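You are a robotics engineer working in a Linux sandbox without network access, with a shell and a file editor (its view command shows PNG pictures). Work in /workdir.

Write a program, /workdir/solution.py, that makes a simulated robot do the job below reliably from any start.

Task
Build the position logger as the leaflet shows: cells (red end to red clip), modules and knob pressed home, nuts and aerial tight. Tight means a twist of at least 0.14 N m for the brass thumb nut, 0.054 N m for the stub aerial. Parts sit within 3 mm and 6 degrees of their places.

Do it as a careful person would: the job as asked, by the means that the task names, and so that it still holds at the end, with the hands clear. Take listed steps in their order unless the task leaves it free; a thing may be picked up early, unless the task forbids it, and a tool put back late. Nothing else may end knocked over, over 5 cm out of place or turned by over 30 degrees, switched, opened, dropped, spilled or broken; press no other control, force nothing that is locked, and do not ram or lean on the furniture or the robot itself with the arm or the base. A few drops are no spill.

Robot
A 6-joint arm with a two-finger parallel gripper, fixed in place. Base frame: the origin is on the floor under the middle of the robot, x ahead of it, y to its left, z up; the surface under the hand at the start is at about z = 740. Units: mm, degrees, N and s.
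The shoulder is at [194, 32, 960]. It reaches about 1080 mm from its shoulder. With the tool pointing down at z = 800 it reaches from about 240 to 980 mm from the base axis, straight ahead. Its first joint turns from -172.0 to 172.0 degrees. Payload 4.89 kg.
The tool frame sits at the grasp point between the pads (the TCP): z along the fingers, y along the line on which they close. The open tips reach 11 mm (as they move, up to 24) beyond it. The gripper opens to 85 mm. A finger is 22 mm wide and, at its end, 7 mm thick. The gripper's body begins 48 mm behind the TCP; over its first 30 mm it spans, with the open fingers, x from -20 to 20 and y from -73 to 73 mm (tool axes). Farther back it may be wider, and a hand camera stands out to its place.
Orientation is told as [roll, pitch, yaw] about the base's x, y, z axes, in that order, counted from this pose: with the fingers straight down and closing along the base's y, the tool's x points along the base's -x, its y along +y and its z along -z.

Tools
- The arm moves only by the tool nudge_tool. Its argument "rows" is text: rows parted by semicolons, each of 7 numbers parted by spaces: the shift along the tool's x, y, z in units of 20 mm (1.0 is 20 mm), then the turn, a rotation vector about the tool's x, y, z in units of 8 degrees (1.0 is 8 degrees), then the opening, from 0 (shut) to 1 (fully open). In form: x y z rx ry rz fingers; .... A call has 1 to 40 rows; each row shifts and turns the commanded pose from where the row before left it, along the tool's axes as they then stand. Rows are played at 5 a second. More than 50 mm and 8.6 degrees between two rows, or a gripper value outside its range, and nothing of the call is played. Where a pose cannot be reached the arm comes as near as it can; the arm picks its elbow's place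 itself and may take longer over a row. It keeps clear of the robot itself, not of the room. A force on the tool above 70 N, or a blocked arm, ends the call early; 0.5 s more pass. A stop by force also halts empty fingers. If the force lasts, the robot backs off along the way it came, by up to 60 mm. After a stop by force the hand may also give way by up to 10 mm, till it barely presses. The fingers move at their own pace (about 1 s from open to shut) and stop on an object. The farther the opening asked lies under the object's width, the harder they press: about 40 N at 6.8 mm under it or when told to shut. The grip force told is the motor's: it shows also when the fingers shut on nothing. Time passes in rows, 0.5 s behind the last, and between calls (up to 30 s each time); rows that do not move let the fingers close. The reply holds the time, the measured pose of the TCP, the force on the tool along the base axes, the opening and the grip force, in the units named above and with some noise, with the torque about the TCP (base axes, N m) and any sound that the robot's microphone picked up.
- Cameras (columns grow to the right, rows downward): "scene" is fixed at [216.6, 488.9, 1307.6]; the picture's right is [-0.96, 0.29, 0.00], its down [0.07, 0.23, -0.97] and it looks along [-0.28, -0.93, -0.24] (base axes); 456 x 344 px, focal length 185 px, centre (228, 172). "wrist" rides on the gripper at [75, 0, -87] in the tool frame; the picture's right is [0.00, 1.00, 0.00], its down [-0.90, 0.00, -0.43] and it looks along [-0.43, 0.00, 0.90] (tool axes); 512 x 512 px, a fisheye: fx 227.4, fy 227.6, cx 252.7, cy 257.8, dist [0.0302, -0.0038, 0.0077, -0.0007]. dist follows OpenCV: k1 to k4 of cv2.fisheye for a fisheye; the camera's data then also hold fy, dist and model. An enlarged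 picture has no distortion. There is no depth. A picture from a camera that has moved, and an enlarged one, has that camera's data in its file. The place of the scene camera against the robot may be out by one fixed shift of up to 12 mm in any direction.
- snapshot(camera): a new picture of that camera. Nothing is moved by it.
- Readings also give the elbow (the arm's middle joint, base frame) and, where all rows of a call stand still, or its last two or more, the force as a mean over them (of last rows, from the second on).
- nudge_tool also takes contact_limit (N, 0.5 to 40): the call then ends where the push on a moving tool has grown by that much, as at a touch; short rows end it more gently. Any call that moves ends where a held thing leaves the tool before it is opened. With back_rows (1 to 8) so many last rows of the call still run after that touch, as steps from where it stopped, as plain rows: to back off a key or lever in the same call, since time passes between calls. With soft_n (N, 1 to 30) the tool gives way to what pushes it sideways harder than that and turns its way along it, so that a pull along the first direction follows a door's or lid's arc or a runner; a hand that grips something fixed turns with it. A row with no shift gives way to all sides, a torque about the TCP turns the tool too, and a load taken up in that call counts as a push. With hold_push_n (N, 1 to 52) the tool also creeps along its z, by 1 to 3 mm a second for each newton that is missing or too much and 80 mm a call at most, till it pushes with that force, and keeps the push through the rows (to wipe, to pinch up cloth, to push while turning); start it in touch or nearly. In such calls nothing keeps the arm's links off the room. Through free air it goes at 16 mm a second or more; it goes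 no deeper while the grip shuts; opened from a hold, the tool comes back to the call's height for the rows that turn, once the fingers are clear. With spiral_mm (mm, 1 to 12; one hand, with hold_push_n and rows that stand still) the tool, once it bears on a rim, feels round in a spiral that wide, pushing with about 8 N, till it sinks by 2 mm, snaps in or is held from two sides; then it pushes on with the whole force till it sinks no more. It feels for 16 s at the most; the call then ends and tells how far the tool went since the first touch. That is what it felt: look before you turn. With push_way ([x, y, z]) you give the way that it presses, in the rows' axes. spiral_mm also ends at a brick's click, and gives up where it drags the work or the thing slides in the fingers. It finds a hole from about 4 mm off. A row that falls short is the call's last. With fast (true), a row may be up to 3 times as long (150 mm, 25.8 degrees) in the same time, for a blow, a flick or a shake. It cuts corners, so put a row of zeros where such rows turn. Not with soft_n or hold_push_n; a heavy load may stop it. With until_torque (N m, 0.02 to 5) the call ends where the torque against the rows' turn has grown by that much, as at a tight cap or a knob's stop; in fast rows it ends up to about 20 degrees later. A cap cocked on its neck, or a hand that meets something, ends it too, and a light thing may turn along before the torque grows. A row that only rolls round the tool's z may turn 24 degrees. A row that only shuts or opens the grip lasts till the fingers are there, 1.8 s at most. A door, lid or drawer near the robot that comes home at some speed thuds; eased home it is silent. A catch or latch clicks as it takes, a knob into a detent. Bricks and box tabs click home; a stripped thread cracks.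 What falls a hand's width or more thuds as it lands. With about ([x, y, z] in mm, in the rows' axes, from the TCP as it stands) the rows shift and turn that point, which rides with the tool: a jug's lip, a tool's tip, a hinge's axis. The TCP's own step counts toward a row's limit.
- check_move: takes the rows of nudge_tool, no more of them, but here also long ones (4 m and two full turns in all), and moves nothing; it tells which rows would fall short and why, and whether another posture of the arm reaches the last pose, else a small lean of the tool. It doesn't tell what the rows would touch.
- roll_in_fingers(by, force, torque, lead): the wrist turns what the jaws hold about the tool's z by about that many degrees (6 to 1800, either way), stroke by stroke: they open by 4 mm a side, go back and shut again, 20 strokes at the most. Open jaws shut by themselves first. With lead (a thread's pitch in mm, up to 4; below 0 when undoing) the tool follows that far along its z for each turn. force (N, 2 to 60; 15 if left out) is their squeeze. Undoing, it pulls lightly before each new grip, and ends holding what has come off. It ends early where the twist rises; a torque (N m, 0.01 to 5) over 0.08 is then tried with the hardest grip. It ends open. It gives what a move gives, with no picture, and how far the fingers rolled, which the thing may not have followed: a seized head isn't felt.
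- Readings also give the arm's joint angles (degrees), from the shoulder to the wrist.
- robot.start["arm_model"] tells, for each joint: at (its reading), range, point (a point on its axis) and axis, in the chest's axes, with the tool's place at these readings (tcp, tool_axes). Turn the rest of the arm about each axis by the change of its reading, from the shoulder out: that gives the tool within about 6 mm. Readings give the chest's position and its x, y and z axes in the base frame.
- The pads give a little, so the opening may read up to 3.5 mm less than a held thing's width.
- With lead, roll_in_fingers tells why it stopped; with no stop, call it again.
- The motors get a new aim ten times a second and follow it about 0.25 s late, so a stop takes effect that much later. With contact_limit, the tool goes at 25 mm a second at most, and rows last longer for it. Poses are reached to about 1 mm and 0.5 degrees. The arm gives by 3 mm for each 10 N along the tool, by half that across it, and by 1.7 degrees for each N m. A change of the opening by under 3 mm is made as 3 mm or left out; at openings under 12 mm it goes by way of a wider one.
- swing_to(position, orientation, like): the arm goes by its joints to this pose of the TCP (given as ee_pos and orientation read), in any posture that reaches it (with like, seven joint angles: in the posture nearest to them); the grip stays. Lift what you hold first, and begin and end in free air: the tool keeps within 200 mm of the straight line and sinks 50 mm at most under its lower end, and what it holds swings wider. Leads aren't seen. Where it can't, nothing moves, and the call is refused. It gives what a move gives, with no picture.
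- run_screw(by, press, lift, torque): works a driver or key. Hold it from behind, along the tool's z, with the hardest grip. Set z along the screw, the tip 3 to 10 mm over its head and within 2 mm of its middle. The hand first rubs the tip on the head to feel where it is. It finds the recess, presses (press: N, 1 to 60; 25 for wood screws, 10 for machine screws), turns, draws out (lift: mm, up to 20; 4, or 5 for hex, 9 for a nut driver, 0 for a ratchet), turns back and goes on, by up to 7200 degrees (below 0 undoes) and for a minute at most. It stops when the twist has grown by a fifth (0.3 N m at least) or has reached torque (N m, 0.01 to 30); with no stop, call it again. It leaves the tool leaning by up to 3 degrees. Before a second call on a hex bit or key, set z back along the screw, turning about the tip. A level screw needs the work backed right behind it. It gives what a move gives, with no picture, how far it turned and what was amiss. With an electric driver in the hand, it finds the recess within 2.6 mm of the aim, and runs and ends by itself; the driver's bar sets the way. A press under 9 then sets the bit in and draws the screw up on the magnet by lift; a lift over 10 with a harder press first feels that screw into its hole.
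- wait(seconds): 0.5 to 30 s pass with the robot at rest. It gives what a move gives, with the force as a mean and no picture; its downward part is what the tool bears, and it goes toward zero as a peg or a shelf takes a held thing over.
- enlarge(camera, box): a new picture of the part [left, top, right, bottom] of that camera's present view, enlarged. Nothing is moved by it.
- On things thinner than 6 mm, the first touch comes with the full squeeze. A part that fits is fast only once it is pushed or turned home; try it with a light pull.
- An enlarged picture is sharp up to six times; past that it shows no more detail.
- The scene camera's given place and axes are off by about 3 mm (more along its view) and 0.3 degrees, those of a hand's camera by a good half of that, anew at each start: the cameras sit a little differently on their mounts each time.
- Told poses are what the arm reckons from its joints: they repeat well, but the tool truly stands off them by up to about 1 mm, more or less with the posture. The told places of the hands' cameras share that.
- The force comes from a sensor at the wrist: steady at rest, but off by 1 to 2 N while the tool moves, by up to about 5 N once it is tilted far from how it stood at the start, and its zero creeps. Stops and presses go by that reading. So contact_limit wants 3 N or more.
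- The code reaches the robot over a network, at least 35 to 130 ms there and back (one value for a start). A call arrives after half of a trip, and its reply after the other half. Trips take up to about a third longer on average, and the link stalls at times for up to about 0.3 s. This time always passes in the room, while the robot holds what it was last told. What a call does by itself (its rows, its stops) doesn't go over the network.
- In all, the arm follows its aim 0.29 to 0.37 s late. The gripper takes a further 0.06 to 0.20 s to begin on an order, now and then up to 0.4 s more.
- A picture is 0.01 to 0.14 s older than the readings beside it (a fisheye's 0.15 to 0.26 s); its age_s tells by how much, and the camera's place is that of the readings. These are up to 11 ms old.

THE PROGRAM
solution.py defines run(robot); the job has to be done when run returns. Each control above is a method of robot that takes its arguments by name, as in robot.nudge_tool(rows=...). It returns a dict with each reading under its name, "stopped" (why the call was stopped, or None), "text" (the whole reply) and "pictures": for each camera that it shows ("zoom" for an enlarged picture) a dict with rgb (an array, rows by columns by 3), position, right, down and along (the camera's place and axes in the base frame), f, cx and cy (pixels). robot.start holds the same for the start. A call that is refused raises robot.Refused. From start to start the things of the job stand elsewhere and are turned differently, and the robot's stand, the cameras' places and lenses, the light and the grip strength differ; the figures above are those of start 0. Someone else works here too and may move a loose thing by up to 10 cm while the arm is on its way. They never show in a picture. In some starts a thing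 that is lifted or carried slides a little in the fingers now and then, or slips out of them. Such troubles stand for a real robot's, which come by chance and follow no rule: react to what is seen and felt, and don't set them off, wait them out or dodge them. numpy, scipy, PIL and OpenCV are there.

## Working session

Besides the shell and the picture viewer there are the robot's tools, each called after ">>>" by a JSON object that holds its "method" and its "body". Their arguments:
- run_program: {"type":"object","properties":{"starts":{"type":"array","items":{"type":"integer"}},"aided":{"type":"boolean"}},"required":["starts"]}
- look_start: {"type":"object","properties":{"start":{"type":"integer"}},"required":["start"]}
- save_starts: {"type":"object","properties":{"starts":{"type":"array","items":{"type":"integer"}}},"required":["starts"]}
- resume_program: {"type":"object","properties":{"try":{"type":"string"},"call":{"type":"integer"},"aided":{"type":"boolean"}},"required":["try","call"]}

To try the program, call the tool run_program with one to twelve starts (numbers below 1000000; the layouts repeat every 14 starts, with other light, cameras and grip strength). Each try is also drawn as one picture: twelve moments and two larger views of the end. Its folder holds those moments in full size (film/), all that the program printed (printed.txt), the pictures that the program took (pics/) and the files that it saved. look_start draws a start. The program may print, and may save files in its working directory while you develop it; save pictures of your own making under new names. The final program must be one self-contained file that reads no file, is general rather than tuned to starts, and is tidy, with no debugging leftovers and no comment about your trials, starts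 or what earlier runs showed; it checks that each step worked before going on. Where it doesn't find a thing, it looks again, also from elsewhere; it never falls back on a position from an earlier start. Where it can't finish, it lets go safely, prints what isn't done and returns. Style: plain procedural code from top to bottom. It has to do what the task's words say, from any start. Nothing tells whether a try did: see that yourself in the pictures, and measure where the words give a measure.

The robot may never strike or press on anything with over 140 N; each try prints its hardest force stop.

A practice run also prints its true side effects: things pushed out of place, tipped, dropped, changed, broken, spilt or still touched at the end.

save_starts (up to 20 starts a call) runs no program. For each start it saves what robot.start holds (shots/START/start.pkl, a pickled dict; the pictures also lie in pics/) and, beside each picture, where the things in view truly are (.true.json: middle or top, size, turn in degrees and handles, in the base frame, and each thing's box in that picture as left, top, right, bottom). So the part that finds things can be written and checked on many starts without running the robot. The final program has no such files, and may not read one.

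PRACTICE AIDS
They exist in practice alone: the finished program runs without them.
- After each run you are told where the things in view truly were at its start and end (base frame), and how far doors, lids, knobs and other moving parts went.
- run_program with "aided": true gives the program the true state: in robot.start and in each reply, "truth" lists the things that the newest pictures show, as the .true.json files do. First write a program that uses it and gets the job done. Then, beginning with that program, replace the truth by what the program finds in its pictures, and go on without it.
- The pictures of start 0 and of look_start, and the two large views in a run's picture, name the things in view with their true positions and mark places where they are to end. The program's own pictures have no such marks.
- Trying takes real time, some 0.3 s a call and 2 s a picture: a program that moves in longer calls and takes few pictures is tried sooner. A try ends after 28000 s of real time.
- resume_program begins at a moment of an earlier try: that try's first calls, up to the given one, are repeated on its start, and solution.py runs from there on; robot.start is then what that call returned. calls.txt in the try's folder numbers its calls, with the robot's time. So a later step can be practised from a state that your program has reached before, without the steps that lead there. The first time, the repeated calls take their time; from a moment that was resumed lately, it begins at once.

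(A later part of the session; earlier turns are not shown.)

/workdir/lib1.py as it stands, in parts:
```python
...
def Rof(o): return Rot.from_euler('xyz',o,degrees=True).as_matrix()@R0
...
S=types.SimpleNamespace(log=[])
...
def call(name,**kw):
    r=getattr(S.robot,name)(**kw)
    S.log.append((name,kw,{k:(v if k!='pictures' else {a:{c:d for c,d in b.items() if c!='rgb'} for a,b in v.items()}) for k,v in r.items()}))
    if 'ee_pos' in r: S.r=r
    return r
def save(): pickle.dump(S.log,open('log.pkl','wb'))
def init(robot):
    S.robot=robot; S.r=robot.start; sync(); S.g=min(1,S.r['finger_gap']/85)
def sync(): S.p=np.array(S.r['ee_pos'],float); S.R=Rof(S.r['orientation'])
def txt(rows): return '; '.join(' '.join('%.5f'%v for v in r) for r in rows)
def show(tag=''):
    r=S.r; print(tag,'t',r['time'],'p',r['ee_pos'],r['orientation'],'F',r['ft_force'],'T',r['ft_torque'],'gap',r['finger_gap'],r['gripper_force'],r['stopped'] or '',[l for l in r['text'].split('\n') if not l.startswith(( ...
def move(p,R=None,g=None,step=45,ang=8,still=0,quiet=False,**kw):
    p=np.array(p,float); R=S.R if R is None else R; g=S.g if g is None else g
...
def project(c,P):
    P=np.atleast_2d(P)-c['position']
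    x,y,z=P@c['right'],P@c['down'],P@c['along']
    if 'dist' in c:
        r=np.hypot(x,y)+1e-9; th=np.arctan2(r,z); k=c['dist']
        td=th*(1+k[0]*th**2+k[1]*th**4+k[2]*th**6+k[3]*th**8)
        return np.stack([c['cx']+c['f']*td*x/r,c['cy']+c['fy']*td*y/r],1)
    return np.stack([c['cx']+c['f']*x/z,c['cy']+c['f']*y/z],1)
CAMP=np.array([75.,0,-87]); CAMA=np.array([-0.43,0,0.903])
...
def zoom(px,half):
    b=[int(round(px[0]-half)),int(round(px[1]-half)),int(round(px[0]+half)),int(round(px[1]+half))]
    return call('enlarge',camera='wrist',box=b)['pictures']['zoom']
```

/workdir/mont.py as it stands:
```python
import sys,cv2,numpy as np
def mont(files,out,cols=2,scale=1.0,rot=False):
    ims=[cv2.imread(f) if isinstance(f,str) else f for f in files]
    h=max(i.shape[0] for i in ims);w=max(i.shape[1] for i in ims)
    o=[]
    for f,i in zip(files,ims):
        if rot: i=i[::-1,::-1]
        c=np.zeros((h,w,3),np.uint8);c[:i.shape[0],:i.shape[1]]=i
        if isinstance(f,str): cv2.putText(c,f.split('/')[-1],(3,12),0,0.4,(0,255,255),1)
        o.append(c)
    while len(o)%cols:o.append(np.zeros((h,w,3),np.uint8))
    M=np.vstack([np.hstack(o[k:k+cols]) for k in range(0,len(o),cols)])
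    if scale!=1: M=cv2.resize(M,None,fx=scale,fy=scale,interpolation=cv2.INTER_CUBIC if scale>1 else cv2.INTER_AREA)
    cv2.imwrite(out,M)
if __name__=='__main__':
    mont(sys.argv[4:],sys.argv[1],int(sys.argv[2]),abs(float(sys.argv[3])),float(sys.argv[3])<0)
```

```bash
cd /workdir; sed -e 's/stopped in row.*/STOP/' runs/005_start1/printed.txt | cut -c1-190 | head -62; ls -l --time-style=full-iso runs/005_start1 | cut -c30-
```

```text
[-21.84   5.55 104.05 109.63  90.09 -21.84] [-21.9, 5.6, 0.0, 104.0, 109.6, 90.1, -21.9]
[ 400. -390. 1000.] t 3.3 p [400.7, -390.1, 1000.4] [0.0, 0.1, 0.0] F [-0.2, 0.3, 0.3] T [-0.04, -0.01, -0.01] gap 85.3 0.0  []
[-49.01  41.83  65.87  90.33 108.96 -46.09]
[ 550.4 -480.   909.2] t 6.4 p [550.5, -480.8, 909.3] [0.1, 25.5, -0.1] F [-0.4, -0.5, 1.7] T [0.05, -0.13, -0.05] gap 85.3 0.0  ['mean force: [-0.39, -0.79, 1.88]']
[-49.1, 41.9, 0.0, 65.6, 90.1, 108.9, -46.0]
[-63.19  23.92  97.84 123.8   85.98 -63.12]
[ 471.7 -480.   904.4] t 9.1 p [472.5, -480.2, 905.2] [0.0, -4.5, -0.2] F [0.0, 0.2, -0.1] T [-0.02, 0.0, -0.02] gap 85.3 0.0  ['mean force: [0.09, -0.05, 0.14]']
[-63.1, 23.9, 0.0, 97.7, 123.7, 86.0, -62.9]
[-63.24  42.43  63.39  82.75  78.82  24.47]
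[ 520.  -510.4  909.2] t 13.0 p [520.0, -511.2, 909.1] [0.0, 25.3, -90.1] F [-0.1, -0.9, 1.1] T [0.05, 0.01, -0.02] gap 85.3 0.0  ['mean force: [-0.19, -0.92, 1.25]']
[-63.3, 42.4, 0.0, 63.5, 83.0, 78.8, 24.6]
[-54.42  23.88  98.39 125.93  92.62  35.49]
[ 520.  -431.7  904.4] t 15.6 p [519.8, -431.9, 904.9] [0.0, -4.7, -90.0] F [-0.3, 0.1, -0.1] T [-0.02, -0.05, -0.01] gap 85.3 0.0  ['mean force: [-0.26, -0.18, 0.07]']
[-54.4, 23.8, 0.0, 98.5, 126.1, 92.7, 35.5]
[ -62.87   31.43   84.7   113.69   86.22 -122.95]
[ 495.9 -521.8  904.4] t 20.9 p [496.2, -522.2, 904.7] [-0.2, -4.6, 60.2] F [0.0, 0.0, 0.3] T [-0.01, 0.02, -0.03] gap 85.3 0.0  ['mean force: [-0.18, -0.14, 0.2]']
[-62.9, 31.4, 0.0, 84.7, 113.7, 86.0, -123.2]
[-55.02  30.48  86.27 116.87  89.52 104.98]
[ 553.4 -467.9  908.1] t 28.0 p [552.8, -468.2, 907.9] [0.0, 0.7, -160.1] F [-0.1, -0.2, 0.4] T [0.03, -0.03, 0.0] gap 85.3 0.2  ['mean force: [-0.2, -0.2, 0.32]']
[-55.1, 30.4, 0.0, 86.3, 116.9, 89.4, 105.0]
[-61.53  14.21 115.9  144.04  85.91 -16.03]
[ 459.6 -419.6  909.2] t 32.5 p [459.3, -419.8, 909.1] [-0.1, -14.5, -45.1] F [0.1, 0.4, -0.9] T [-0.07, -0.02, -0.01] gap 85.3 0.0  ['mean force: [0.01, 0.45, -0.76]']
[-61.5, 14.2, 0.0, 115.9, 144.1, 86.1, -15.9]
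[ 420. -640.  850.] t 34.5 p [420.3, -641.0, 850.1] [0.4, 0.1, 0.0] F [0.0, 0.1, 0.0] T [-0.03, 0.01, 0.0] gap 85.3 0.1  []
[ 420. -640.  850.] t 35.8 p [420.4, -640.7, 850.1] [0.1, 0.1, -0.1] F [0.1, 0.3, 0.3] T [-0.05, 0.03, 0.0] gap 85.3 0.0  ['mean force: [0.12, 0.13, 0.21]']
[ 420. -640.  850.] t 37.0 p [420.3, -640.7, 850.1] [0.1, 0.1, -0.1] F [-0.1, 0.3, 0.2] T [-0.04, 0.0, 0.0] gap 85.3 0.0  ['mean force: [0.1, 0.16, 0.21]']
[ 420. -640.  850.] t 38.3 p [420.3, -640.7, 850.1] [0.1, 0.1, -0.1] F [0.1, 0.2, 0.2] T [-0.03, 0.03, -0.01] gap 85.3 0.0  ['mean force: [0.13, 0.18, 0.18]']
[ 420.3 -640.   850. ] t 39.6 p [420.3, -640.7, 850.1] [0.1, 0.1, -0.1] F [0.2, 0.2, 0.1] T [-0.02, 0.04, 0.0] gap 85.3 0.1  ['mean force: [0.15, 0.15, 0.2]']
[ 420.6 -640.   850. ] t 40.9 p [420.4, -640.7, 850.1] [0.1, 0.1, -0.1] F [0.0, 0.2, 0.3] T [-0.02, 0.02, -0.01] gap 85.3 0.1  ['mean force: [0.15, 0.17, 0.19]']
[ 420.9 -640.   850. ] t 42.1 p [421.3, -640.7, 850.3] [0.1, 0.1, -0.1] F [-0.3, 0.1, 0.6] T [-0.02, -0.03, -0.01] gap 85.3 0.0  ['mean force: [-0.22, 0.12, 0.45]']
[ 421.2 -640.   850. ] t 43.4 p [421.3, -640.7, 850.3] [0.1, 0.1, -0.1] F [-0.3, 0.1, 0.3] T [-0.02, -0.04, -0.01] gap 85.3 0.1  ['mean force: [-0.28, 0.12, 0.51]']
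[ 420.9 -640.   850. ] t 44.7 p [421.3, -640.7, 850.3] [0.1, 0.1, -0.1] F [-0.1, 0.1, 0.7] T [-0.01, 0.0, -0.01] gap 85.3 0.1  ['mean force: [-0.24, 0.07, 0.49]']
[ 420.6 -640.   850. ] t 46.0 p [420.1, -640.9, 850.2] [0.1, 0.1, -0.1] F [-0.5, 0.0, 0.6] T [0.01, -0.07, -0.03] gap 85.3 0.0  ['mean force: [-0.34, 0.0, 0.41]']
[ 420.3 -640.   850. ] t 47.2 p [420.2, -640.9, 850.1] [0.1, 0.1, -0.1] F [-0.3, -0.1, 0.6] T [0.02, -0.05, -0.02] gap 85.3 0.0  ['mean force: [-0.39, -0.04, 0.4]']
[ 420. -640.  850.] t 48.5 p [420.2, -640.9, 850.1] [0.1, 0.1, -0.1] F [-0.1, 0.0, 0.3] T [0.02, -0.01, -0.02] gap 85.3 0.0  ['mean force: [-0.47, -0.05, 0.37]']
[ 425. -600.  800.] t 50.2 p [425.4, -600.3, 800.2] [0.1, 0.1, -0.1] F [-0.1, -0.4, 0.5] T [0.06, -0.03, 0.01] gap 85.3 0.0  ['mean force: [-0.04, -0.01, 0.24]']
[ 425. -600.  750.] t 53.2 p [425.2, -600.5, 770.4] [0.2, 0.1, -0.1] F [-0.4, -0.4, 0.5] T [0.06, -0.06, 0.01] gap 85.3 0.3 STOP
[ 425.2 -600.5  770.4] t 54.7 p [425.2, -600.4, 770.5] [0.2, 0.1, -0.1] F [-0.5, 0.0, 0.5] T [0.0, -0.08, 0.0] gap 85.3 0.0  ['mean force: [-0.48, -0.23, 0.64]']
[ 425.2 -600.5  780.4] t 56.1 p [425.3, -600.0, 780.0] [0.1, 0.1, -0.2] F [0.0, 0.0, 0.1] T [0.0, 0.0, -0.02] gap 85.3 0.1  ['mean force: [-0.09, -0.07, 0.18]']
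[ 425. -600.  800.] t 57.6 p [424.5, -599.3, 800.1] [0.1, 0.1, -0.2] F [-0.2, -0.3, -0.1] T [0.06, -0.05, -0.01] gap 59.3 0.2  ['mean force: [-0.45, -0.14, 0.11]']
[ 425. -600.  750.] t 60.1 p [424.4, -600.2, 778.2] [0.2, 0.1, -0.1] F [-0.4, -0.8, 1.4] T [0.09, -0.06, 0.0] gap 59.3 0.0 STOP
[ 424.4 -600.2  778.2] t 61.6 p [424.5, -600.2, 778.2] [0.1, 0.1, -0.1] F [-0.3, -0.5, 0.8] T [0.07, -0.05, -0.01] gap 59.3 0.0  ['mean force: [-0.49, -0.42, 1.08]']
[ 424.4 -600.2  788.2] t 63.1 p [424.5, -600.0, 787.9] [0.1, 0.1, -0.2] F [-0.2, 0.0, 0.0] T [0.01, -0.02, -0.03] gap 59.3 0.0  ['mean force: [-0.31, -0.03, -0.02]']
[ 425. -600.  800.] t 64.5 p [425.7, -600.0, 799.8] [0.1, 0.1, -0.2] F [0.0, -0.4, -0.1] T [0.07, 0.0, -0.02] gap 42.4 0.1  ['mean force: [-0.16, -0.32, 0.07]']
[ 425. -600.  750.] t 67.2 p [425.7, -599.7, 777.3] [0.1, 0.1, -0.2] F [-0.4, 0.3, 1.4] T [0.01, -0.04, 0.01] gap 42.4 0.0 STOP
[ 425.7 -599.7  777.3] t 68.7 p [425.7, -599.8, 777.3] [0.1, 0.1, -0.2] F [-0.2, 0.0, 0.8] T [0.02, -0.02, 0.01] gap 42.4 0.0  ['mean force: [-0.32, 0.02, 0.95]']
[ 425.7 -599.7  787.3] t 70.1 p [425.7, -599.7, 787.3] [0.1, 0.1, -0.2] F [0.0, -0.4, -0.1] T [0.05, 0.0, -0.03] gap 42.4 0.0  ['mean force: [-0.17, -0.26, 0.05]']
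[ 425. -600.  800.] t 71.6 p [424.7, -599.6, 799.6] [0.1, 0.1, -0.2] F [0.1, -0.3, -0.2] T [0.05, 0.02, -0.02] gap 30.4 0.1  ['mean force: [-0.04, -0.25, 0.12]']
[ 425. -600.  750.] t 74.1 p [424.7, -599.6, 778.6] [0.1, 0.1, -0.2] F [-0.1, 0.3, 1.2] T [-0.01, -0.01, -0.01] gap 30.4 0.0 STOP
[ 424.7 -599.6  778.6] t 75.6 p [424.7, -599.8, 778.6] [0.1, 0.1, -0.2] F [0.3, 0.2, 0.9] T [-0.04, 0.03, -0.01] gap 30.4 0.1  ['mean force: [-0.05, 0.2, 1.02]']
[ 424.7 -599.6  788.6] t 77.0 p [424.7, -599.6, 788.7] [0.1, 0.1, -0.2] F [-0.3, 0.0, 0.4] T [0.01, -0.04, -0.02] gap 30.4 0.0  ['mean force: [-0.27, 0.03, 0.37]']
[ 425. -600.  800.] t 78.6 p [424.7, -600.7, 800.1] [0.1, 0.1, -0.2] F [-0.3, 0.0, -0.1] T [-0.01, -0.04, -0.02] gap 17.2 0.1  ['mean force: [-0.23, 0.08, 0.02]']
[ 425. -600.  750.] t 81.4 p [424.9, -600.1, 774.5] [0.1, 0.1, -0.1] F [0.1, 0.0, 0.9] T [0.03, 0.03, 0.0] gap 17.2 0.1 STOP
[ 424.9 -600.1  774.5] t 82.8 p [424.9, -600.2, 774.5] [0.1, 0.1, -0.1] F [-0.2, -0.1, 0.7] T [0.02, -0.02, 0.0] gap 17.2 0.1  ['mean force: [-0.1, -0.02, 0.72]']
[ 424.9 -600.1  784.5] t 84.3 p [424.8, -600.0, 784.4] [0.1, 0.1, -0.2] F [0.1, -0.1, 0.0] T [0.02, 0.01, -0.02] gap 17.2 0.1  ['mean force: [-0.12, -0.01, 0.07]']
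[ 425. -600.  800.] t 85.8 p [424.7, -600.0, 799.9] [0.1, 0.1, -0.2] F [-0.1, -0.2, -0.1] T [0.03, 0.0, -0.02] gap 8.8 0.1  ['mean force: [-0.13, -0.05, 0.04]']
[ 425. -600.  750.] t 88.5 p [424.9, -600.0, 774.5] [0.1, 0.1, -0.2] F [0.1, -0.3, 1.1] T [0.04, 0.0, 0.0] gap 8.8 0.1 STOP
[ 424.9 -600.   774.5] t 90.0 p [424.9, -600.1, 774.5] [0.1, 0.1, -0.2] F [0.1, -0.2, 0.4] T [0.03, 0.01, 0.0] gap 8.8 0.0  ['mean force: [-0.07, -0.15, 0.69]']
[ 424.9 -600.   784.5] t 91.5 p [425.0, -600.1, 784.4] [0.1, 0.1, -0.2] F [0.1, 0.0, 0.2] T [0.01, 0.02, -0.02] gap 8.8 0.0  ['mean force: [-0.05, 0.14, 0.28]']
[ 425. -600.  800.] t 93.0 p [425.0, -600.0, 799.4] [0.1, 0.1, -0.2] F [0.0, -0.2, 0.1] T [0.03, 0.0, -0.01] gap 0.0 33.2  ['mean force: [-0.15, -0.03, 0.22]']
[ 425. -600.  750.] t 95.9 p [425.1, -600.1, 774.2] [0.1, 0.1, -0.2] F [-0.4, 0.0, 1.1] T [-0.02, -0.06, 0.0] gap 0.0 33.2 STOP
[ 425.1 -600.1  774.2] t 97.4 p [425.1, -600.1, 774.2] [0.1, 0.1, -0.1] F [-0.4, 0.1, 0.5] T [0.0, -0.05, 0.0] gap 0.0 32.9  ['mean force: [-0.46, 0.11, 0.8]']

391 1970-01-01 00:00:00.000000000 +0000 calls.txt
096 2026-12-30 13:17:23.720662202 +0000 film
518 1970-01-01 00:00:00.000000000 +0000 film.png
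158 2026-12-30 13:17:12.234180921 +0000 log.pkl
096 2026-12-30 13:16:19.877369192 +0000 pics
310 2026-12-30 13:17:12.230881342 +0000 printed.txt
673 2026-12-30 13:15:55.825788246 +0000 solution.py
```

```bash
cd /workdir; cat > dev.py <<'E'
import pickle,glob,json,cv2,numpy as np,os,re
def load(run):
    """pictures of a run in order, each with the reading at that time"""
    d=glob.glob(f'/workdir/runs/{run:03d}_*')[0] if isinstance(run,int) else run
    log=pickle.load(open(d+'/log.pkl','rb'))
    files=[f for f in sorted(glob.glob(d+'/pics/*.png'),key=lambda f:int(os.path.basename(f).split('_')[0])) if not os.path.basename(f).startswith('000_')]
    out=[];last=None
    for e in log:
        name,kw,r=e[:3]
        if 'ee_pos' in r: last=r
        for k,c in r.get('pictures',{}).items():
            c=dict(c);c['reading']=last;c['kind']=k;c['kw']=kw;c['tag']=e[3] if len(e)>3 else None;out.append(c)
    files=files[len(files)-len(out):]
    for c,f in zip(out,files):
        c['file']=f;c['rgb']=cv2.imread(f)[:,:,::-1].copy()
    return out,log
E
cat > ba.py <<'E'
from lib1 import *
from dev import load
from scipy.optimize import least_squares
import scipy.sparse as sp
P,log=load(5)
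print([k for k in log[2][2]], log[3][0], list(log[3][2]))
for c in P:
    if c['kind']=='wrist':
        r=c['reading'];R=Rof(r['orientation'])
        print(R.T@(c['position']-r['ee_pos']), (R.T@c['along']).round(4).tolist(),(R.T@c['right']).round(4).tolist())
Zs=[c for c in P if c['kind']=='zoom']
def ortho(c,z,x0,x1,y0,y1,res):
    xs=np.arange(x1,x0,-res);ys=np.arange(y1,y0,-res)
    G=np.stack(np.meshgrid(xs,ys,indexing='ij')+(np.full((len(xs),len(ys)),z),),-1)
    uv=project(c,G.reshape(-1,3)).reshape(len(xs),len(ys),2).astype(np.float32)
    return cv2.remap(c['rgb'],uv[...,0],uv[...,1],cv2.INTER_CUBIC),uv
from mont import mont
O=[ortho(c,757,430,610,-605,-355,0.4)[0][:,:,::-1] for c in Zs]
mont([O[i] for i in [0,5,6,11,12,13,14]]+[np.mean([O[i] for i in [0,5,6,11,12,13,14]],0).astype(np.uint8)],'v/a.png',3)
E
python3 ba.py
```

```text
['stopped', 'text', 'taken', 'pictures'] enlarge ['stopped', 'text', '2.12 times; it has an f, cx and cy of its own', 'pictures']
[ 74.87   0.6  -86.82] [-0.4296, 0.0005, 0.903] [0.0, 1.0, -0.0006]
[ 74.95   0.62 -86.45] [-0.4292, -0.0001, 0.9033] [0.0002, 1.0, 0.0002]
[ 75.3   -0.25 -86.52] [-0.4293, 0.0003, 0.9031] [-0.0, 1.0, -0.0003]
[ 75.87   0.1  -86.51] [-0.4302, -0.0006, 0.9027] [0.0004, 1.0, 0.0009]
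[ 74.71   0.2  -86.57] [-0.4304, 0.0009, 0.9026] [-0.0003, 1.0, -0.0012]
[ 75.51  -0.59 -86.48] [-0.4312, -0.0009, 0.9022] [-0.0001, 1.0, 0.001]
[ 75.49   0.67 -86.56] [-0.4302, -0.0009, 0.9027] [-0.0004, 1.0, 0.0008]
```

View /workdir/v/a.png

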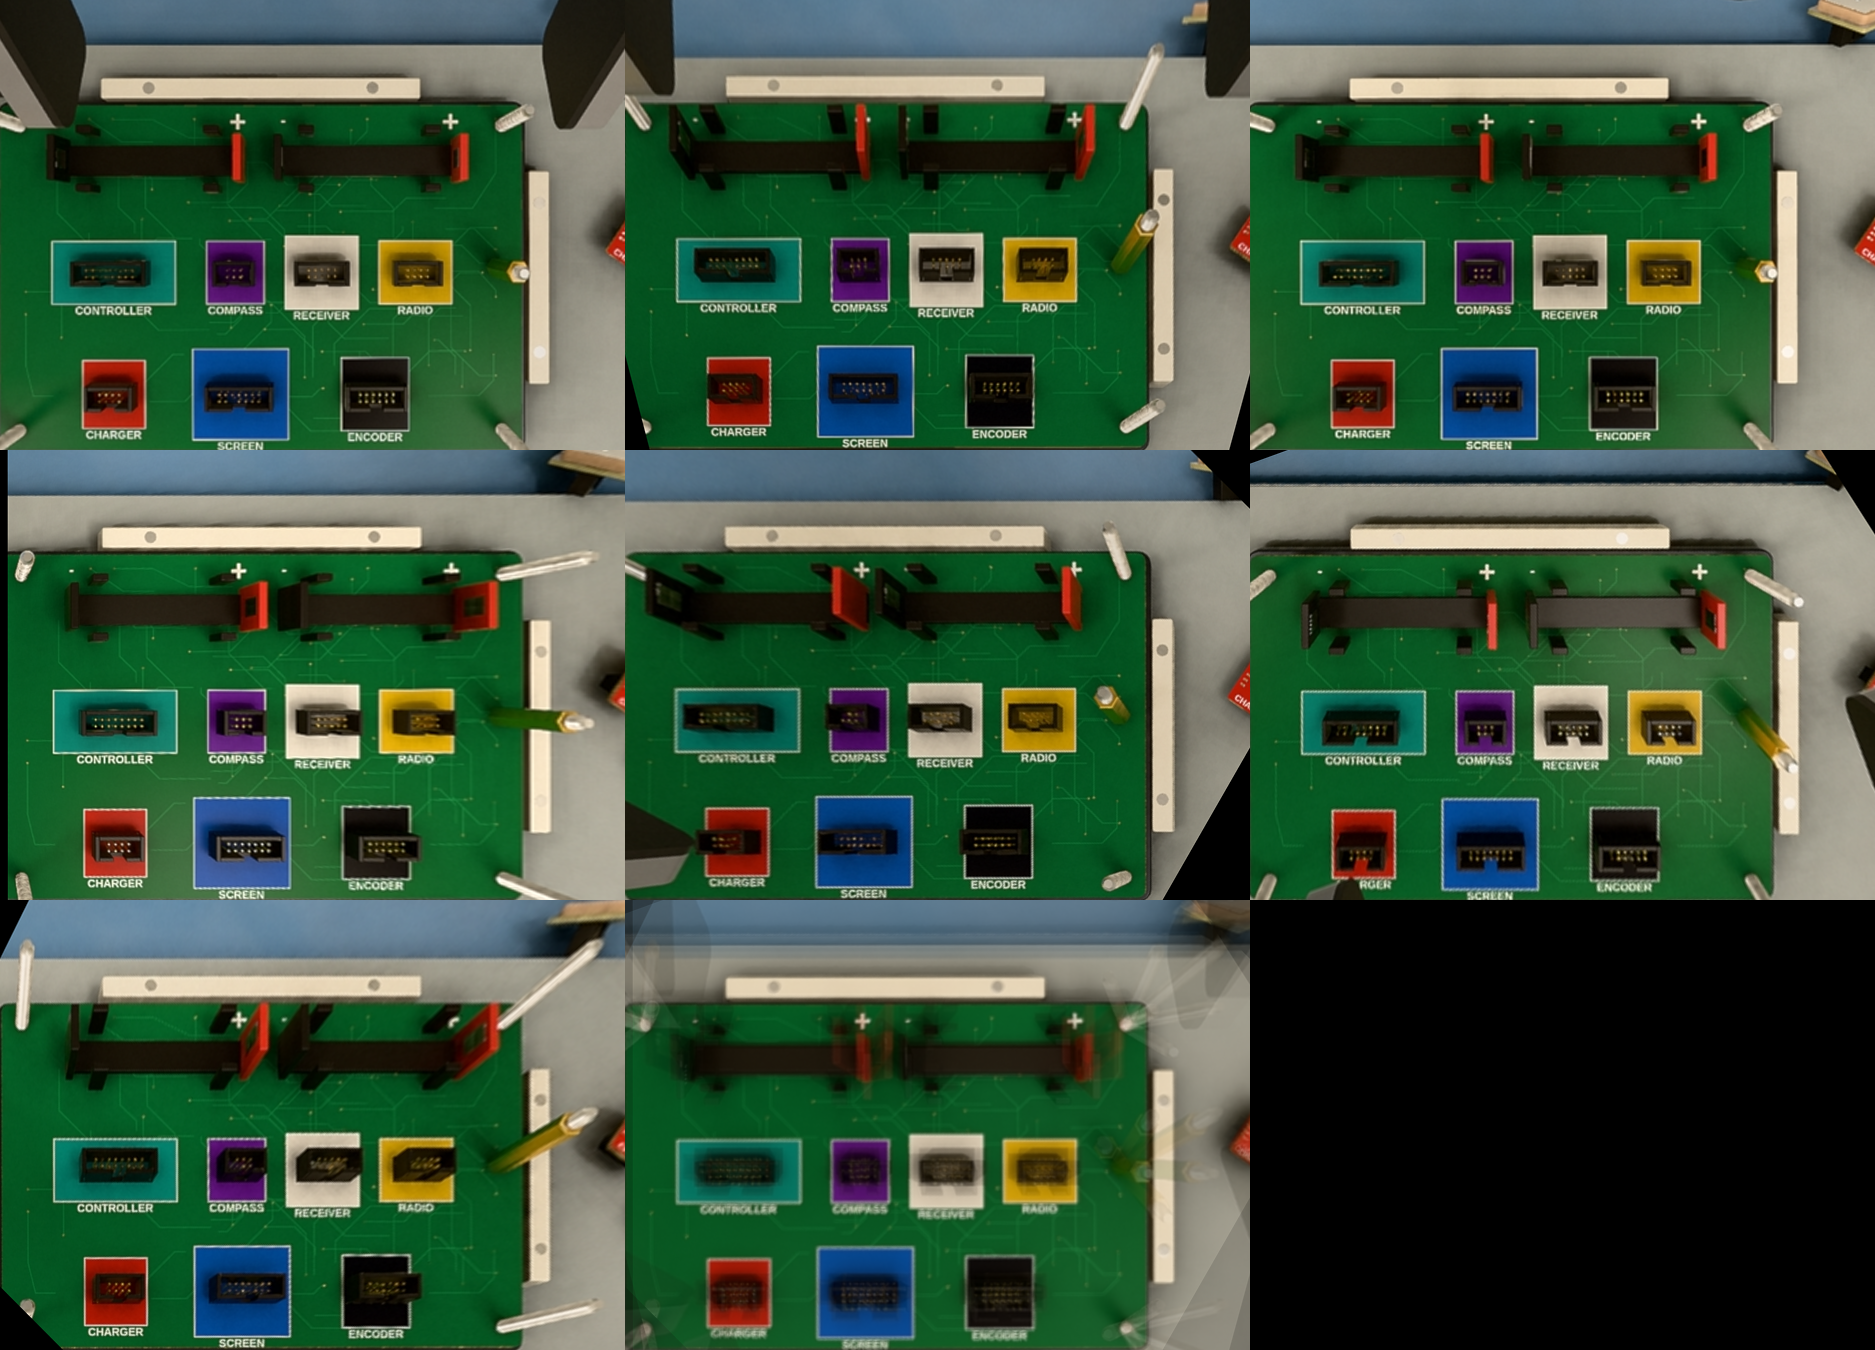

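```bash
cd /workdir; cat > ba2.py <<'E'
exec(open('ba.py').read().split("from mont")[0].replace("print(","(lambda *a:0)("))
V=[Zs[i] for i in [0,5,6,11,12,13,14]]
res=0.4
O=[ortho(c,757,420,610,-605,-335,res) for c in V]
G=[cv2.cvtColor(o[0],cv2.COLOR_RGB2GRAY) for o in O]
ref=G[2]
pts=cv2.goodFeaturesToTrack(ref,400,0.02,8)
obs=[]
for i,g in enumerate(G):
    q,st,err=cv2.calcOpticalFlowPyrLK(ref,g,pts,None,winSize=(15,15),maxLevel=1)
    for k in range(len(pts)):
        a=cv2.getRectSubPix(ref,(15,15),tuple(pts[k,0].tolist())).astype(float).ravel();b=cv2.getRectSubPix(g,(15,15),tuple(q[k,0].tolist())).astype(float).ravel()
        if st[k] and np.corrcoef(a,b)[0,1]>0.9 and np.abs(q[k]-pts[k]).max()<6:
            uv=[cv2.getRectSubPix(np.ascontiguousarray(O[i][1][...,d]),(1,1),tuple(q[k,0].tolist()))[0,0] for d in (0,1)]
            obs.append((i,k,*uv))
obs=np.array(obs); cnt=np.bincount(obs[:,1].astype(int)); obs=obs[cnt[obs[:,1].astype(int)]>=6]
ks,ki=np.unique(obs[:,1].astype(int),return_inverse=True); vi=obs[:,0].astype(int)
P0=np.stack([610-pts[ks,0,1]*res,-335-pts[ks,0,0]*res,np.full(len(ks),757.)],1)
print(len(ks),len(obs))
def cams(x,mode):
    out=[]
    for i,c in enumerate(V):
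        R=np.stack([c['right'],c['down'],c['along']],1);p=c['position']
        u,_,vt=np.linalg.svd(R);R=u@vt
        if mode=='tool':
            r=c['reading'];Rt=Rof(r['orientation']);p=r['ee_pos']+Rt@[75.2,0,-86.6];R=Rt@np.array([[0,1,0],[-.9028,0,-.43],[-.43,0,.9028]]).T
        d=x[:6]+x[6+6*i:12+6*i]
        out.append((p+R@d[:3],R@Rot.from_rotvec(np.radians(d[3:])).as_matrix(),c))
    return out
for mode,sp_,sa in [('cam',1e-3,1e-4),('tool',1e-3,1e-4),('cam',.3,.05),('tool',.3,.05)]:
    def f(x):
        C=cams(x,mode);Q=P0+x[48:].reshape(-1,3);r=np.zeros((len(obs),2))
        for i,(p,R,c) in enumerate(C):
            m=vi==i;L=(Q[ki[m]]-p)@R;r[m]=L[:,:2]/L[:,2:]*c['f']+[c['cx'],c['cy']]-obs[m,2:]
        return np.r_[r.ravel()/.2,x[:6]/[2,2,2,.3,.3,.3],(x[6:48].reshape(-1,6)/[sp_,sp_,sp_,sa,sa,sa]).ravel()]
    s=least_squares(f,np.zeros(48+3*len(ks)),loss='soft_l1',x_scale='jac',max_nfev=15)
    r=s.fun[:2*len(obs)]*.2;Q=P0+s.x[48:].reshape(-1,3)
    print(mode,'mount',s.x[:6],'mad px',np.median(abs(r)).round(3),'z',np.percentile(Q[:,2],[10,25,50,75,90]))
    if sp_>.1: print(s.x[6:48].reshape(-1,6))
    if mode=='cam' and sp_>.1: pickle.dump([(p,R) for p,R,c in cams(s.x,mode)],open('v/cams5.pkl','wb'))
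E
python3 ba2.py
```

```text
96 642
cam mount [ 0.09  0.2  -1.28 -0.04  0.01  0.  ] mad px 0.097 z [758.63 758.76 758.83 758.89 758.98]
tool mount [ 0.1   0.37 -2.09 -0.09  0.    0.01] mad px 0.158 z [759.13 759.24 759.28 759.35 759.38]
cam mount [ 0.04 -0.03 -0.09  0.   -0.   -0.03] mad px 0.05 z [756.96 757.11 757.2  757.26 757.35]
[[ 0.32  0.09  0.38 -0.02  0.05 -0.01]
 [ 0.25 -0.35 -0.45  0.06  0.04  0.01]
 [ 0.01  0.05 -0.11 -0.01 -0.   -0.  ]
 [-0.14 -0.41 -0.32  0.08 -0.03 -0.04]
 [ 0.37 -0.13  0.03  0.02  0.05  0.01]
 [-0.12 -0.08  0.07  0.02 -0.04 -0.05]
 [ 0.1  -0.53 -1.07  0.07  0.01 -0.02]]
tool mount [ 0.75  0.66  0.04 -0.03 -0.13 -0.04] mad px 0.04 z [759.17 759.25 759.3  759.34 759.39]
[[ 0.27  0.04  0.03 -0.01 -0.01  0.03]
 [-0.05 -0.05 -0.    0.   -0.02 -0.03]
 [ 0.04  0.   -0.16  0.    0.03  0.04]
 [-0.12 -0.02  0.1   0.05  0.   -0.04]
 [-0.03 -0.05 -0.07 -0.01  0.01  0.02]
 [-0.03 -0.07  0.1  -0.   -0.01 -0.  ]
 [ 0.01  0.14 -0.01 -0.02  0.01 -0.01]]
numpy/lib/_function_base_impl.py:3065: RuntimeWarning: invalid value encountered in divide
  c /= stddev[:, None]
numpy/lib/_function_base_impl.py:3066: RuntimeWarning: invalid value encountered in divide
  c /= stddev[None, :]
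```

```bash
cd /workdir; cat > ba3.py <<'E'
exec(open('ba.py').read().split("from mont")[0].replace("print(","(lambda *a:0)("))
for c in Zs:
    R=np.stack([c['right'],c['down'],c['along']],1); c['position']=c['position']+R@[0.09,0.2,-1.28]
ZB=758.83
res=0.1
acc=0;w=0
for i in [1,2,3,4,7,8,9,10]:
    im,uv=ortho(Zs[i],ZB,430,600,-580,-340,res)
    m=((uv>3)&(uv<508)).all(-1)&(im.max(-1)>0)
    acc=acc+im*m[...,None].astype(float);w=w+m
im=(acc/np.maximum(w,1)[...,None]).astype(np.uint8)
cv2.imwrite('v/board_ortho.png',im[:,:,::-1])
g=im.min(-1).astype(float)
def ridge(prof,x0):
    k=int(np.argmax(prof)); a=prof[max(0,k-8):k+9]; b=a-(a.max()+max(a[0],a[-1]))/2; b=np.maximum(b,0); return x0+max(0,k-8)+(b*np.arange(len(b))).sum()/b.sum()
# rough rectangles from the 0.4 mm picture (col0,col1,row0,row1) origin x=610,y=-355
for n,(c0,c1,r0,r1) in dict(controller=(52,175,241,304),compass=(206,265,241,304),receiver=(284,359,236,309),radio=(378,453,241,304),charger=(82,146,360,429),screen=(192,289,349,439),encoder=(340,409,357,431)).items():
    C0,C1=[int(c*4+150) for c in (c0,c1)];R0_,R1=[int(r*4-100) for r in (r0,r1)]
    l=ridge(g[R0_+15:R1-15,C0-15:C0+15].mean(0),C0-15);r=ridge(g[R0_+15:R1-15,C1-15:C1+15].mean(0),C1-15)
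    t=ridge(g[R0_-15:R0_+15,C0+15:C1-15].mean(1),R0_-15);b=ridge(g[R1-15:R1+12,C0+15:C1-15].mean(1),R1-15)
    print(n,'y',round(-340-(l+r)/2*res,2),'x',round(600-(t+b)/2*res,2),'size',round((r-l)*res,2),round((b-t)*res,2))
cv2.imwrite('v/a.png',cv2.resize(im[:,:,::-1],None,fx=.6,fy=.6,interpolation=cv2.INTER_AREA))
E
python3 ba3.py
```

```text
controller y -400.26 x 501.37 size 49.18 24.98
compass y -448.81 x 501.44 size 22.86 24.98
receiver y -483.2 x 501.51 size 28.47 28.77
radio y -520.63 x 501.55 size 28.95 25.0
charger y -400.37 x 452.84 size 24.92 26.95
screen y -450.9 x 452.9 size 38.15 36.09
encoder y -504.53 x 452.99 size 27.04 28.98
```

View /workdir/v/a.png

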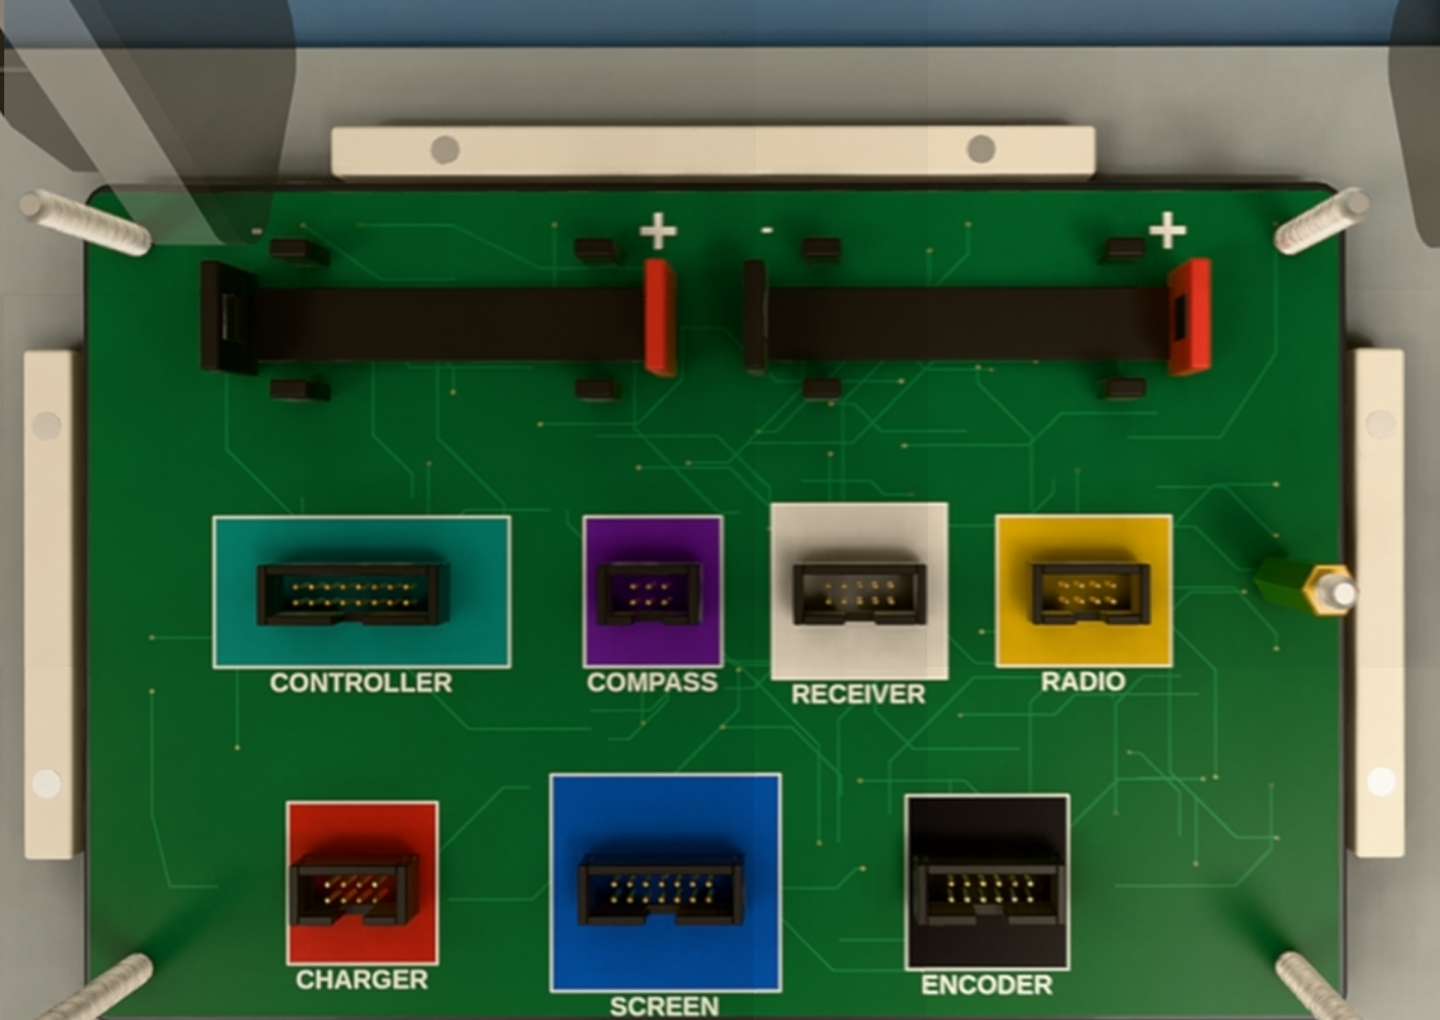

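```bash
cd /workdir; python3 - <<'E'
s=open('lib1.py').read()
s=s.replace("r['stopped'] or '',[l for l in r['text'].split('\\n') if not l.startswith(('time',","(r['stopped'] or '')[:150],[l[:200] for l in r['text'].split('\\n') if l[:30]!=(r['stopped'] or '')[:30] and not l.startswith(('time','mean force','joint',")
s+='''
def reach(gap): return 24.3-57.15+np.sqrt(57.15**2-(gap/2-4.9)**2)
def down(yaw): return Rof([0,0,yaw])
def grip(gap,n=1):
    S.g=gap/85; call('nudge_tool',rows=txt([[0]*6+[S.g]]*n)); show('grip')
def hand(half=45,at=(0,0,22)):
    P=np.array(S.r['ee_pos'])+Rof(S.r['orientation'])@at
    R=Rof(S.r['orientation'])
    c=dict(position=S.r['ee_pos']+R@CAMP,right=R[:,1],along=R@CAMA,down=R@[-.903,0,-.43],f=227.4,fy=227.6,cx=252.7,cy=257.8,dist=[0.0302,-0.0038,0.0077,-0.0007])
    return zoom(project(c,P)[0],half)
def push(n,rows=8,**kw):
    call('nudge_tool',rows=txt([[0]*6+[S.g]]*rows),hold_push_n=n,**kw); show('push'); 
def B(u,v,z): return np.array([499.4+v,-459.25-u,z])
def tr(name): print([(t['centre'],t['yaw'],t['tilt']) for t in S.r.get('truth',[]) if name in t['name']])
'''
open('lib1.py','w').write(s)
E
cat lib1.py > solution.py; cat >> solution.py <<'E'
def run(robot):
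    init(robot)
    move([400,-390,900],down(-90),g=35/85)
    move([384,-390,800],still=2); hand(60)
    move([384,-390,754+reach(18)],step=15,still=1)
    grip(8); move([384,-390,850],still=2); hand(70)
    p=B(-42,47,770-5+reach(18))
    move(p+[0,0,30],still=2); hand(80)
    move(p-[0,0,10],step=3,contact_limit=5); sync(); hand(80); tr('cell')
    for f in (10,20,35,50): push(f); tr('cell')
    hand(80)
    grip(30); sync(); move(S.p+[0,0,60],still=2); hand(80); tr('cell')
    move([514,-611,850],down(-124),g=40/85)
    move([514,-611,800],still=2); hand(60)
    move([514,-611,756+reach(24)],step=15,still=1)
    grip(15); move([514,-611,850],still=2); hand(50); tr('charger')
    p=B(-58.9,-46.5,765+reach(24))
    move(p+[0,0,60],down(-90))
    move(p+[0,0,22],still=2); hand(60); tr('charger')
    move(p-[0,0,10],step=2,contact_limit=4); sync(); hand(60); tr('charger')
    for f in (8,15,25,35,50): push(f); tr('charger')
    hand(60)
    grip(34); sync(); move(S.p+[0,0,40],still=2); hand(80); tr('charger')
    save()
E
```

```text
(no output)
```

>>> {"method": "run_program", "body": {"starts": [1], "aided": true}}

```text
start 1: the program ran to its end; ended at 55 s after 40 calls; force stops 0; side effects: none; picture: runs/006_start1/film.png
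truly, at the start (base frame, mm): white pillar middle [287.0, -417.0, 752.0], turned 9.0 degrees; white pillar middle [279.0, -507.0, 745.0], turned -88.0 degrees; white pillar middle [370.0, -507.0, 762.0], turned -54.0 degrees; clear cover middle [445.0, -245.0, 774.0], turned 0.0 degrees; yellow lithium cell middle [384.0, -390.0, 759.0], turned -90.0 degrees; yellow lithium cell middle [300.0, -359.0, 759.0], turned 86.0 degrees; controller module middle [409.0, -791.0, 748.0], turned 105.0 degrees; compass module middle [622.0, -685.0, 747.0], turned 168.0 degrees; receiver module middle [603.0, -598.0, 753.0], turned -64.0 degrees; charger module middle [514.0, -611.0, 757.0], turned -124.0 degrees; screen module middle [419.0, -729.0, 757.0], turned -111.0 degrees; encoder module middle [545.0, -774.0, 754.0], turned -107.0 degrees; brass thumb nut middle [266.0, -539.0, 747.0], turned -45.0 degrees; brass thumb nut middle [276.0, -298.0, 750.0], turned -89.0 degrees; brass thumb nut middle [332.0, -456.0, 757.0], turned -79.0 degrees; brass thumb nut middle [282.0, -600.0, 747.0], turned 33.0 degrees
truly, at the end (base frame, mm): white pillar middle [287.0, -417.0, 752.0], turned 9.0 degrees; white pillar middle [279.0, -507.0, 745.0], turned -88.0 degrees; white pillar middle [273.0, -692.0, 752.0], turned 109.0 degrees; clear cover middle [445.0, -245.0, 774.0], turned 0.0 degrees; yellow lithium cell middle [382.0, -390.0, 759.0], turned -90.0 degrees; yellow lithium cell middle [300.0, -359.0, 759.0], turned 86.0 degrees; controller module middle [409.0, -791.0, 748.0], turned 105.0 degrees; compass module middle [622.0, -685.0, 747.0], turned 168.0 degrees; charger module middle [458.0, -402.0, 770.0], turned -90.0 degrees; screen module middle [419.0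, -729.0, 757.0], turned -111.0 degrees; brass thumb nut middle [266.0, -539.0, 747.0], turned -45.0 degrees; brass thumb nut middle [276.0, -298.0, 750.0], turned -89.0 degrees; brass thumb nut middle [332.0, -456.0, 757.0], turned -79.0 degrees; brass thumb nut middle [282.0, -600.0, 747.0], turned 33.0 degrees; black knob middle [282.0, -649.0, 748.0], turned -5.0 degrees; logger fixture board middle [445.0, -460.0, 751.0], turned -90.0 degrees
.0, -90.0] F [0.0, -0.1, -0.3] T [0.02, 0.0, -0.01] gap 29.6 0.1  []
[([382.0, -390.0, 759.0], -90.0, 46), ([300.0, -359.0, 759.0], 86.0, 11)]
[ 514. -611.  850.] t 29.6 p [511.1, -609.7, 827.4] [-0.5, 0.2, -124.0] F [0.1, 0.1, 0.3] T [-0.02, 0.03, -0.01] gap 39.5 0.0  []
[ 514. -611.  800.] t 31.1 p [511.1, -609.6, 777.2] [-0.4, 0.0, -123.9] F [-0.1, 0.2, 0.6] T [-0.03, -0.01, 0.01] gap 39.5 0.0  []
[ 514.  -611.   779.9] t 33.1 p [512.4, -610.2, 773.0] [-0.1, -0.1, -123.9] F [0.9, 5.1, 32.0] T [0.21, 0.06, -0.02] gap 37.7 5.2  []
grip t 34.5 p [512.0, -610.7, 774.0] [0.0, -0.2, -123.8] F [-2.1, 5.4, 33.9] T [0.34, -0.09, -0.01] gap 23.9 32.8  []
[ 514. -611.  850.] t 36.0 p [511.0, -609.5, 827.1] [-0.4, -0.3, -123.9] F [0.0, 0.1, -0.3] T [-0.01, -0.01, -0.02] gap 23.9 40.7  []
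[([511.0, -609.0, 810.0], -124.0, 2)]
[ 452.9 -400.4  848.9] t 38.0 p [449.9, -399.0, 826.6] [-0.4, 0.1, -90.0] F [-0.2, -0.4, 0.4] T [0.06, -0.03, 0.0] gap 23.9 40.7  []
[ 452.9 -400.4  810.9] t 39.3 p [450.5, -398.5, 791.1] [-0.4, 0.1, -90.0] F [-0.7, 1.2, 7.6] T [0.1, 0.03, 0.0] gap 23.9 40.5  []
[([450.0, -398.0, 775.0], -90.0, 2)]
[ 452.9 -400.4  778.9] t 40.5 p [450.5, -398.5, 791.1] [-0.4, 0.1, -90.0] F [0.2, -0.1, 0.9] T [0.01, 0.03, 0.0] gap 23.9 40.5 stopped in row 3: the force on the tool changed by as much as was asked; the commanded pose now lies on the row's line, as far along as the tool got []
[([451.0, -398.0, 775.0], -90.0, 2)]
push t 42.9 p [450.5, -398.5, 791.1] [-0.4, 0.1, -90.0] F [-1.0, 1.8, 8.1] T [0.03, 0.04, -0.01] gap 23.9 39.5  []
[([451.0, -398.0, 775.0], -90.0, 2)]
push t 45.2 p [450.6, -398.6, 791.1] [-0.4, 0.1, -90.0] F [-1.4, 3.3, 15.3] T [0.13, 0.07, 0.01] gap 23.9 40.1  []
[([451.0, -398.0, 775.0], -90.0, 2)]
push t 47.5 p [450.7, -398.6, 791.1] [-0.4, 0.1, -90.0] F [-3.3, 6.2, 26.2] T [0.08, 0.11, -0.03] gap 23.9 40.5  []
[([451.0, -398.0, 775.0], -90.0, 2)]
push t 49.7 p [450.7, -398.7, 791.0] [-0.2, -0.1, -90.0] F [-2.1, 8.3, 37.0] T [0.19, 0.11, -0.02] gap 23.9 40.1  []
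[([451.0, -398.0, 775.0], -90.0, 2)]
push t 52.0 p [448.8, -399.7, 783.6] [-0.1, -0.1, -90.1] F [-9.3, 7.7, 48.1] T [0.2, 0.01, -0.13] gap 23.1 37.1  []
[([450.0, -398.0, 775.0], -90.0, 13)]
grip t 54.0 p [449.5, -400.6, 783.5] [-0.1, -0.1, -90.1] F [-0.3, 0.1, 0.4] T [-0.01, -0.05, -0.01] gap 33.5 0.0  []
[ 449.5 -400.6  823.5] t 55.3 p [450.5, -399.3, 803.6] [-0.6, -0.1, -90.1] F [-0.1, -0.2, -0.4] T [0.03, -0.01, -0.02] gap 33.5 0.2  []
[([458.0, -402.0, 770.0], -90.0, 77)]
```

```bash
cd /workdir; head -19 runs/006_start1/printed.txt | cut -c1-330; python3 mont.py v/a.png 4 0.75 runs/006_start1/pics/*zoom.png
```

```text
[ 400. -390.  900.] t 3.0 p [399.8, -390.5, 899.9] [-0.1, 0.0, -90.0] F [-0.2, -0.2, 0.4] T [0.02, 0.0, -0.01] gap 35.1 0.0  []
[ 384. -390.  800.] t 4.7 p [384.5, -390.0, 800.2] [-0.1, 0.0, -90.1] F [0.0, -0.3, 0.4] T [0.04, 0.0, 0.0] gap 35.1 0.0  []
[ 384.  -390.   778.2] t 6.1 p [384.5, -390.3, 778.4] [-0.1, 0.0, -90.1] F [-0.4, 0.1, 0.5] T [-0.04, -0.06, 0.02] gap 35.1 0.1  []
grip t 7.6 p [384.0, -390.2, 778.6] [-0.2, 0.0, -90.1] F [-2.7, 0.3, 1.0] T [0.0, 0.01, 0.04] gap 18.5 35.0  []
[ 384. -390.  850.] t 8.9 p [384.1, -390.0, 850.4] [-0.1, 0.0, -90.0] F [-0.5, 0.1, 0.4] T [-0.02, -0.07, -0.03] gap 8.1 0.2 stopped in row 4: the held thing left the tool; the commanded pose is now the measured one []
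[ 546.4 -417.2  819.2] t 10.9 p [546.3, -417.1, 819.2] [-0.1, 0.0, -90.0] F [-0.2, 0.0, 0.2] T [-0.01, -0.02, -0.01] gap 8.1 0.0  []
[ 546.4 -417.2  779.2] t 14.3 p [546.7, -417.3, 785.9] [-0.1, 0.0, -90.1] F [-0.2, -0.1, 1.0] T [-0.01, -0.03, 0.01] gap 8.1 0.1 stopped in row 14: the force on the tool changed by as much as was asked; the commanded pose now lies on the row's line, as far along as the tool got []
[([382.0, -390.0, 759.0], -90.0, 46), ([300.0, -359.0, 759.0], 86.0, 11)]
push t 16.7 p [546.8, -417.3, 785.8] [-0.2, 0.0, -90.1] F [-1.6, 2.0, 10.0] T [0.02, 0.04, 0.02] gap 8.3 0.8  []
[([382.0, -390.0, 759.0], -90.0, 46), ([300.0, -359.0, 759.0], 86.0, 11)]
push t 19.0 p [546.9, -417.3, 785.7] [-0.2, -0.1, -90.1] F [-3.1, 3.7, 18.9] T [0.1, 0.13, 0.01] gap 8.3 1.3  []
[([382.0, -390.0, 759.0], -90.0, 46), ([300.0, -359.0, 759.0], 86.0, 11)]
push t 21.2 p [546.9, -417.3, 785.6] [-0.2, -0.1, -90.1] F [-3.5, 7.5, 37.0] T [0.2, 0.22, -0.02] gap 8.8 1.8  []
[([382.0, -390.0, 759.0], -90.0, 46), ([300.0, -359.0, 759.0], 86.0, 11)]
push t 24.1 p [548.0, -417.9, 785.4] [0.4, -0.2, -90.0] F [-3.1, 8.0, 49.8] T [0.29, 0.05, -0.03] gap 2.1 0.4  []
[([382.0, -390.0, 759.0], -90.0, 46), ([300.0, -359.0, 759.0], 86.0, 11)]
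grip t 26.4 p [549.3, -418.5, 785.9] [0.3, 0.0, -90.0] F [0.0, 0.1, 0.1] T [-0.02, 0.01, 0.0] gap 29.6 0.0  []
[ 549.3 -418.5  845.9] t 27.9 p [546.9, -417.2, 822.7] [-0.2, 0.0, -90.0] F [0.0, -0.1, -0.3] T [0.02, 0.0, -0.01] gap 29.6 0.1  []
[([382.0, -390.0, 759.0], -90.0, 46), ([300.0, -359.0, 759.0], 86.0, 11)]
```

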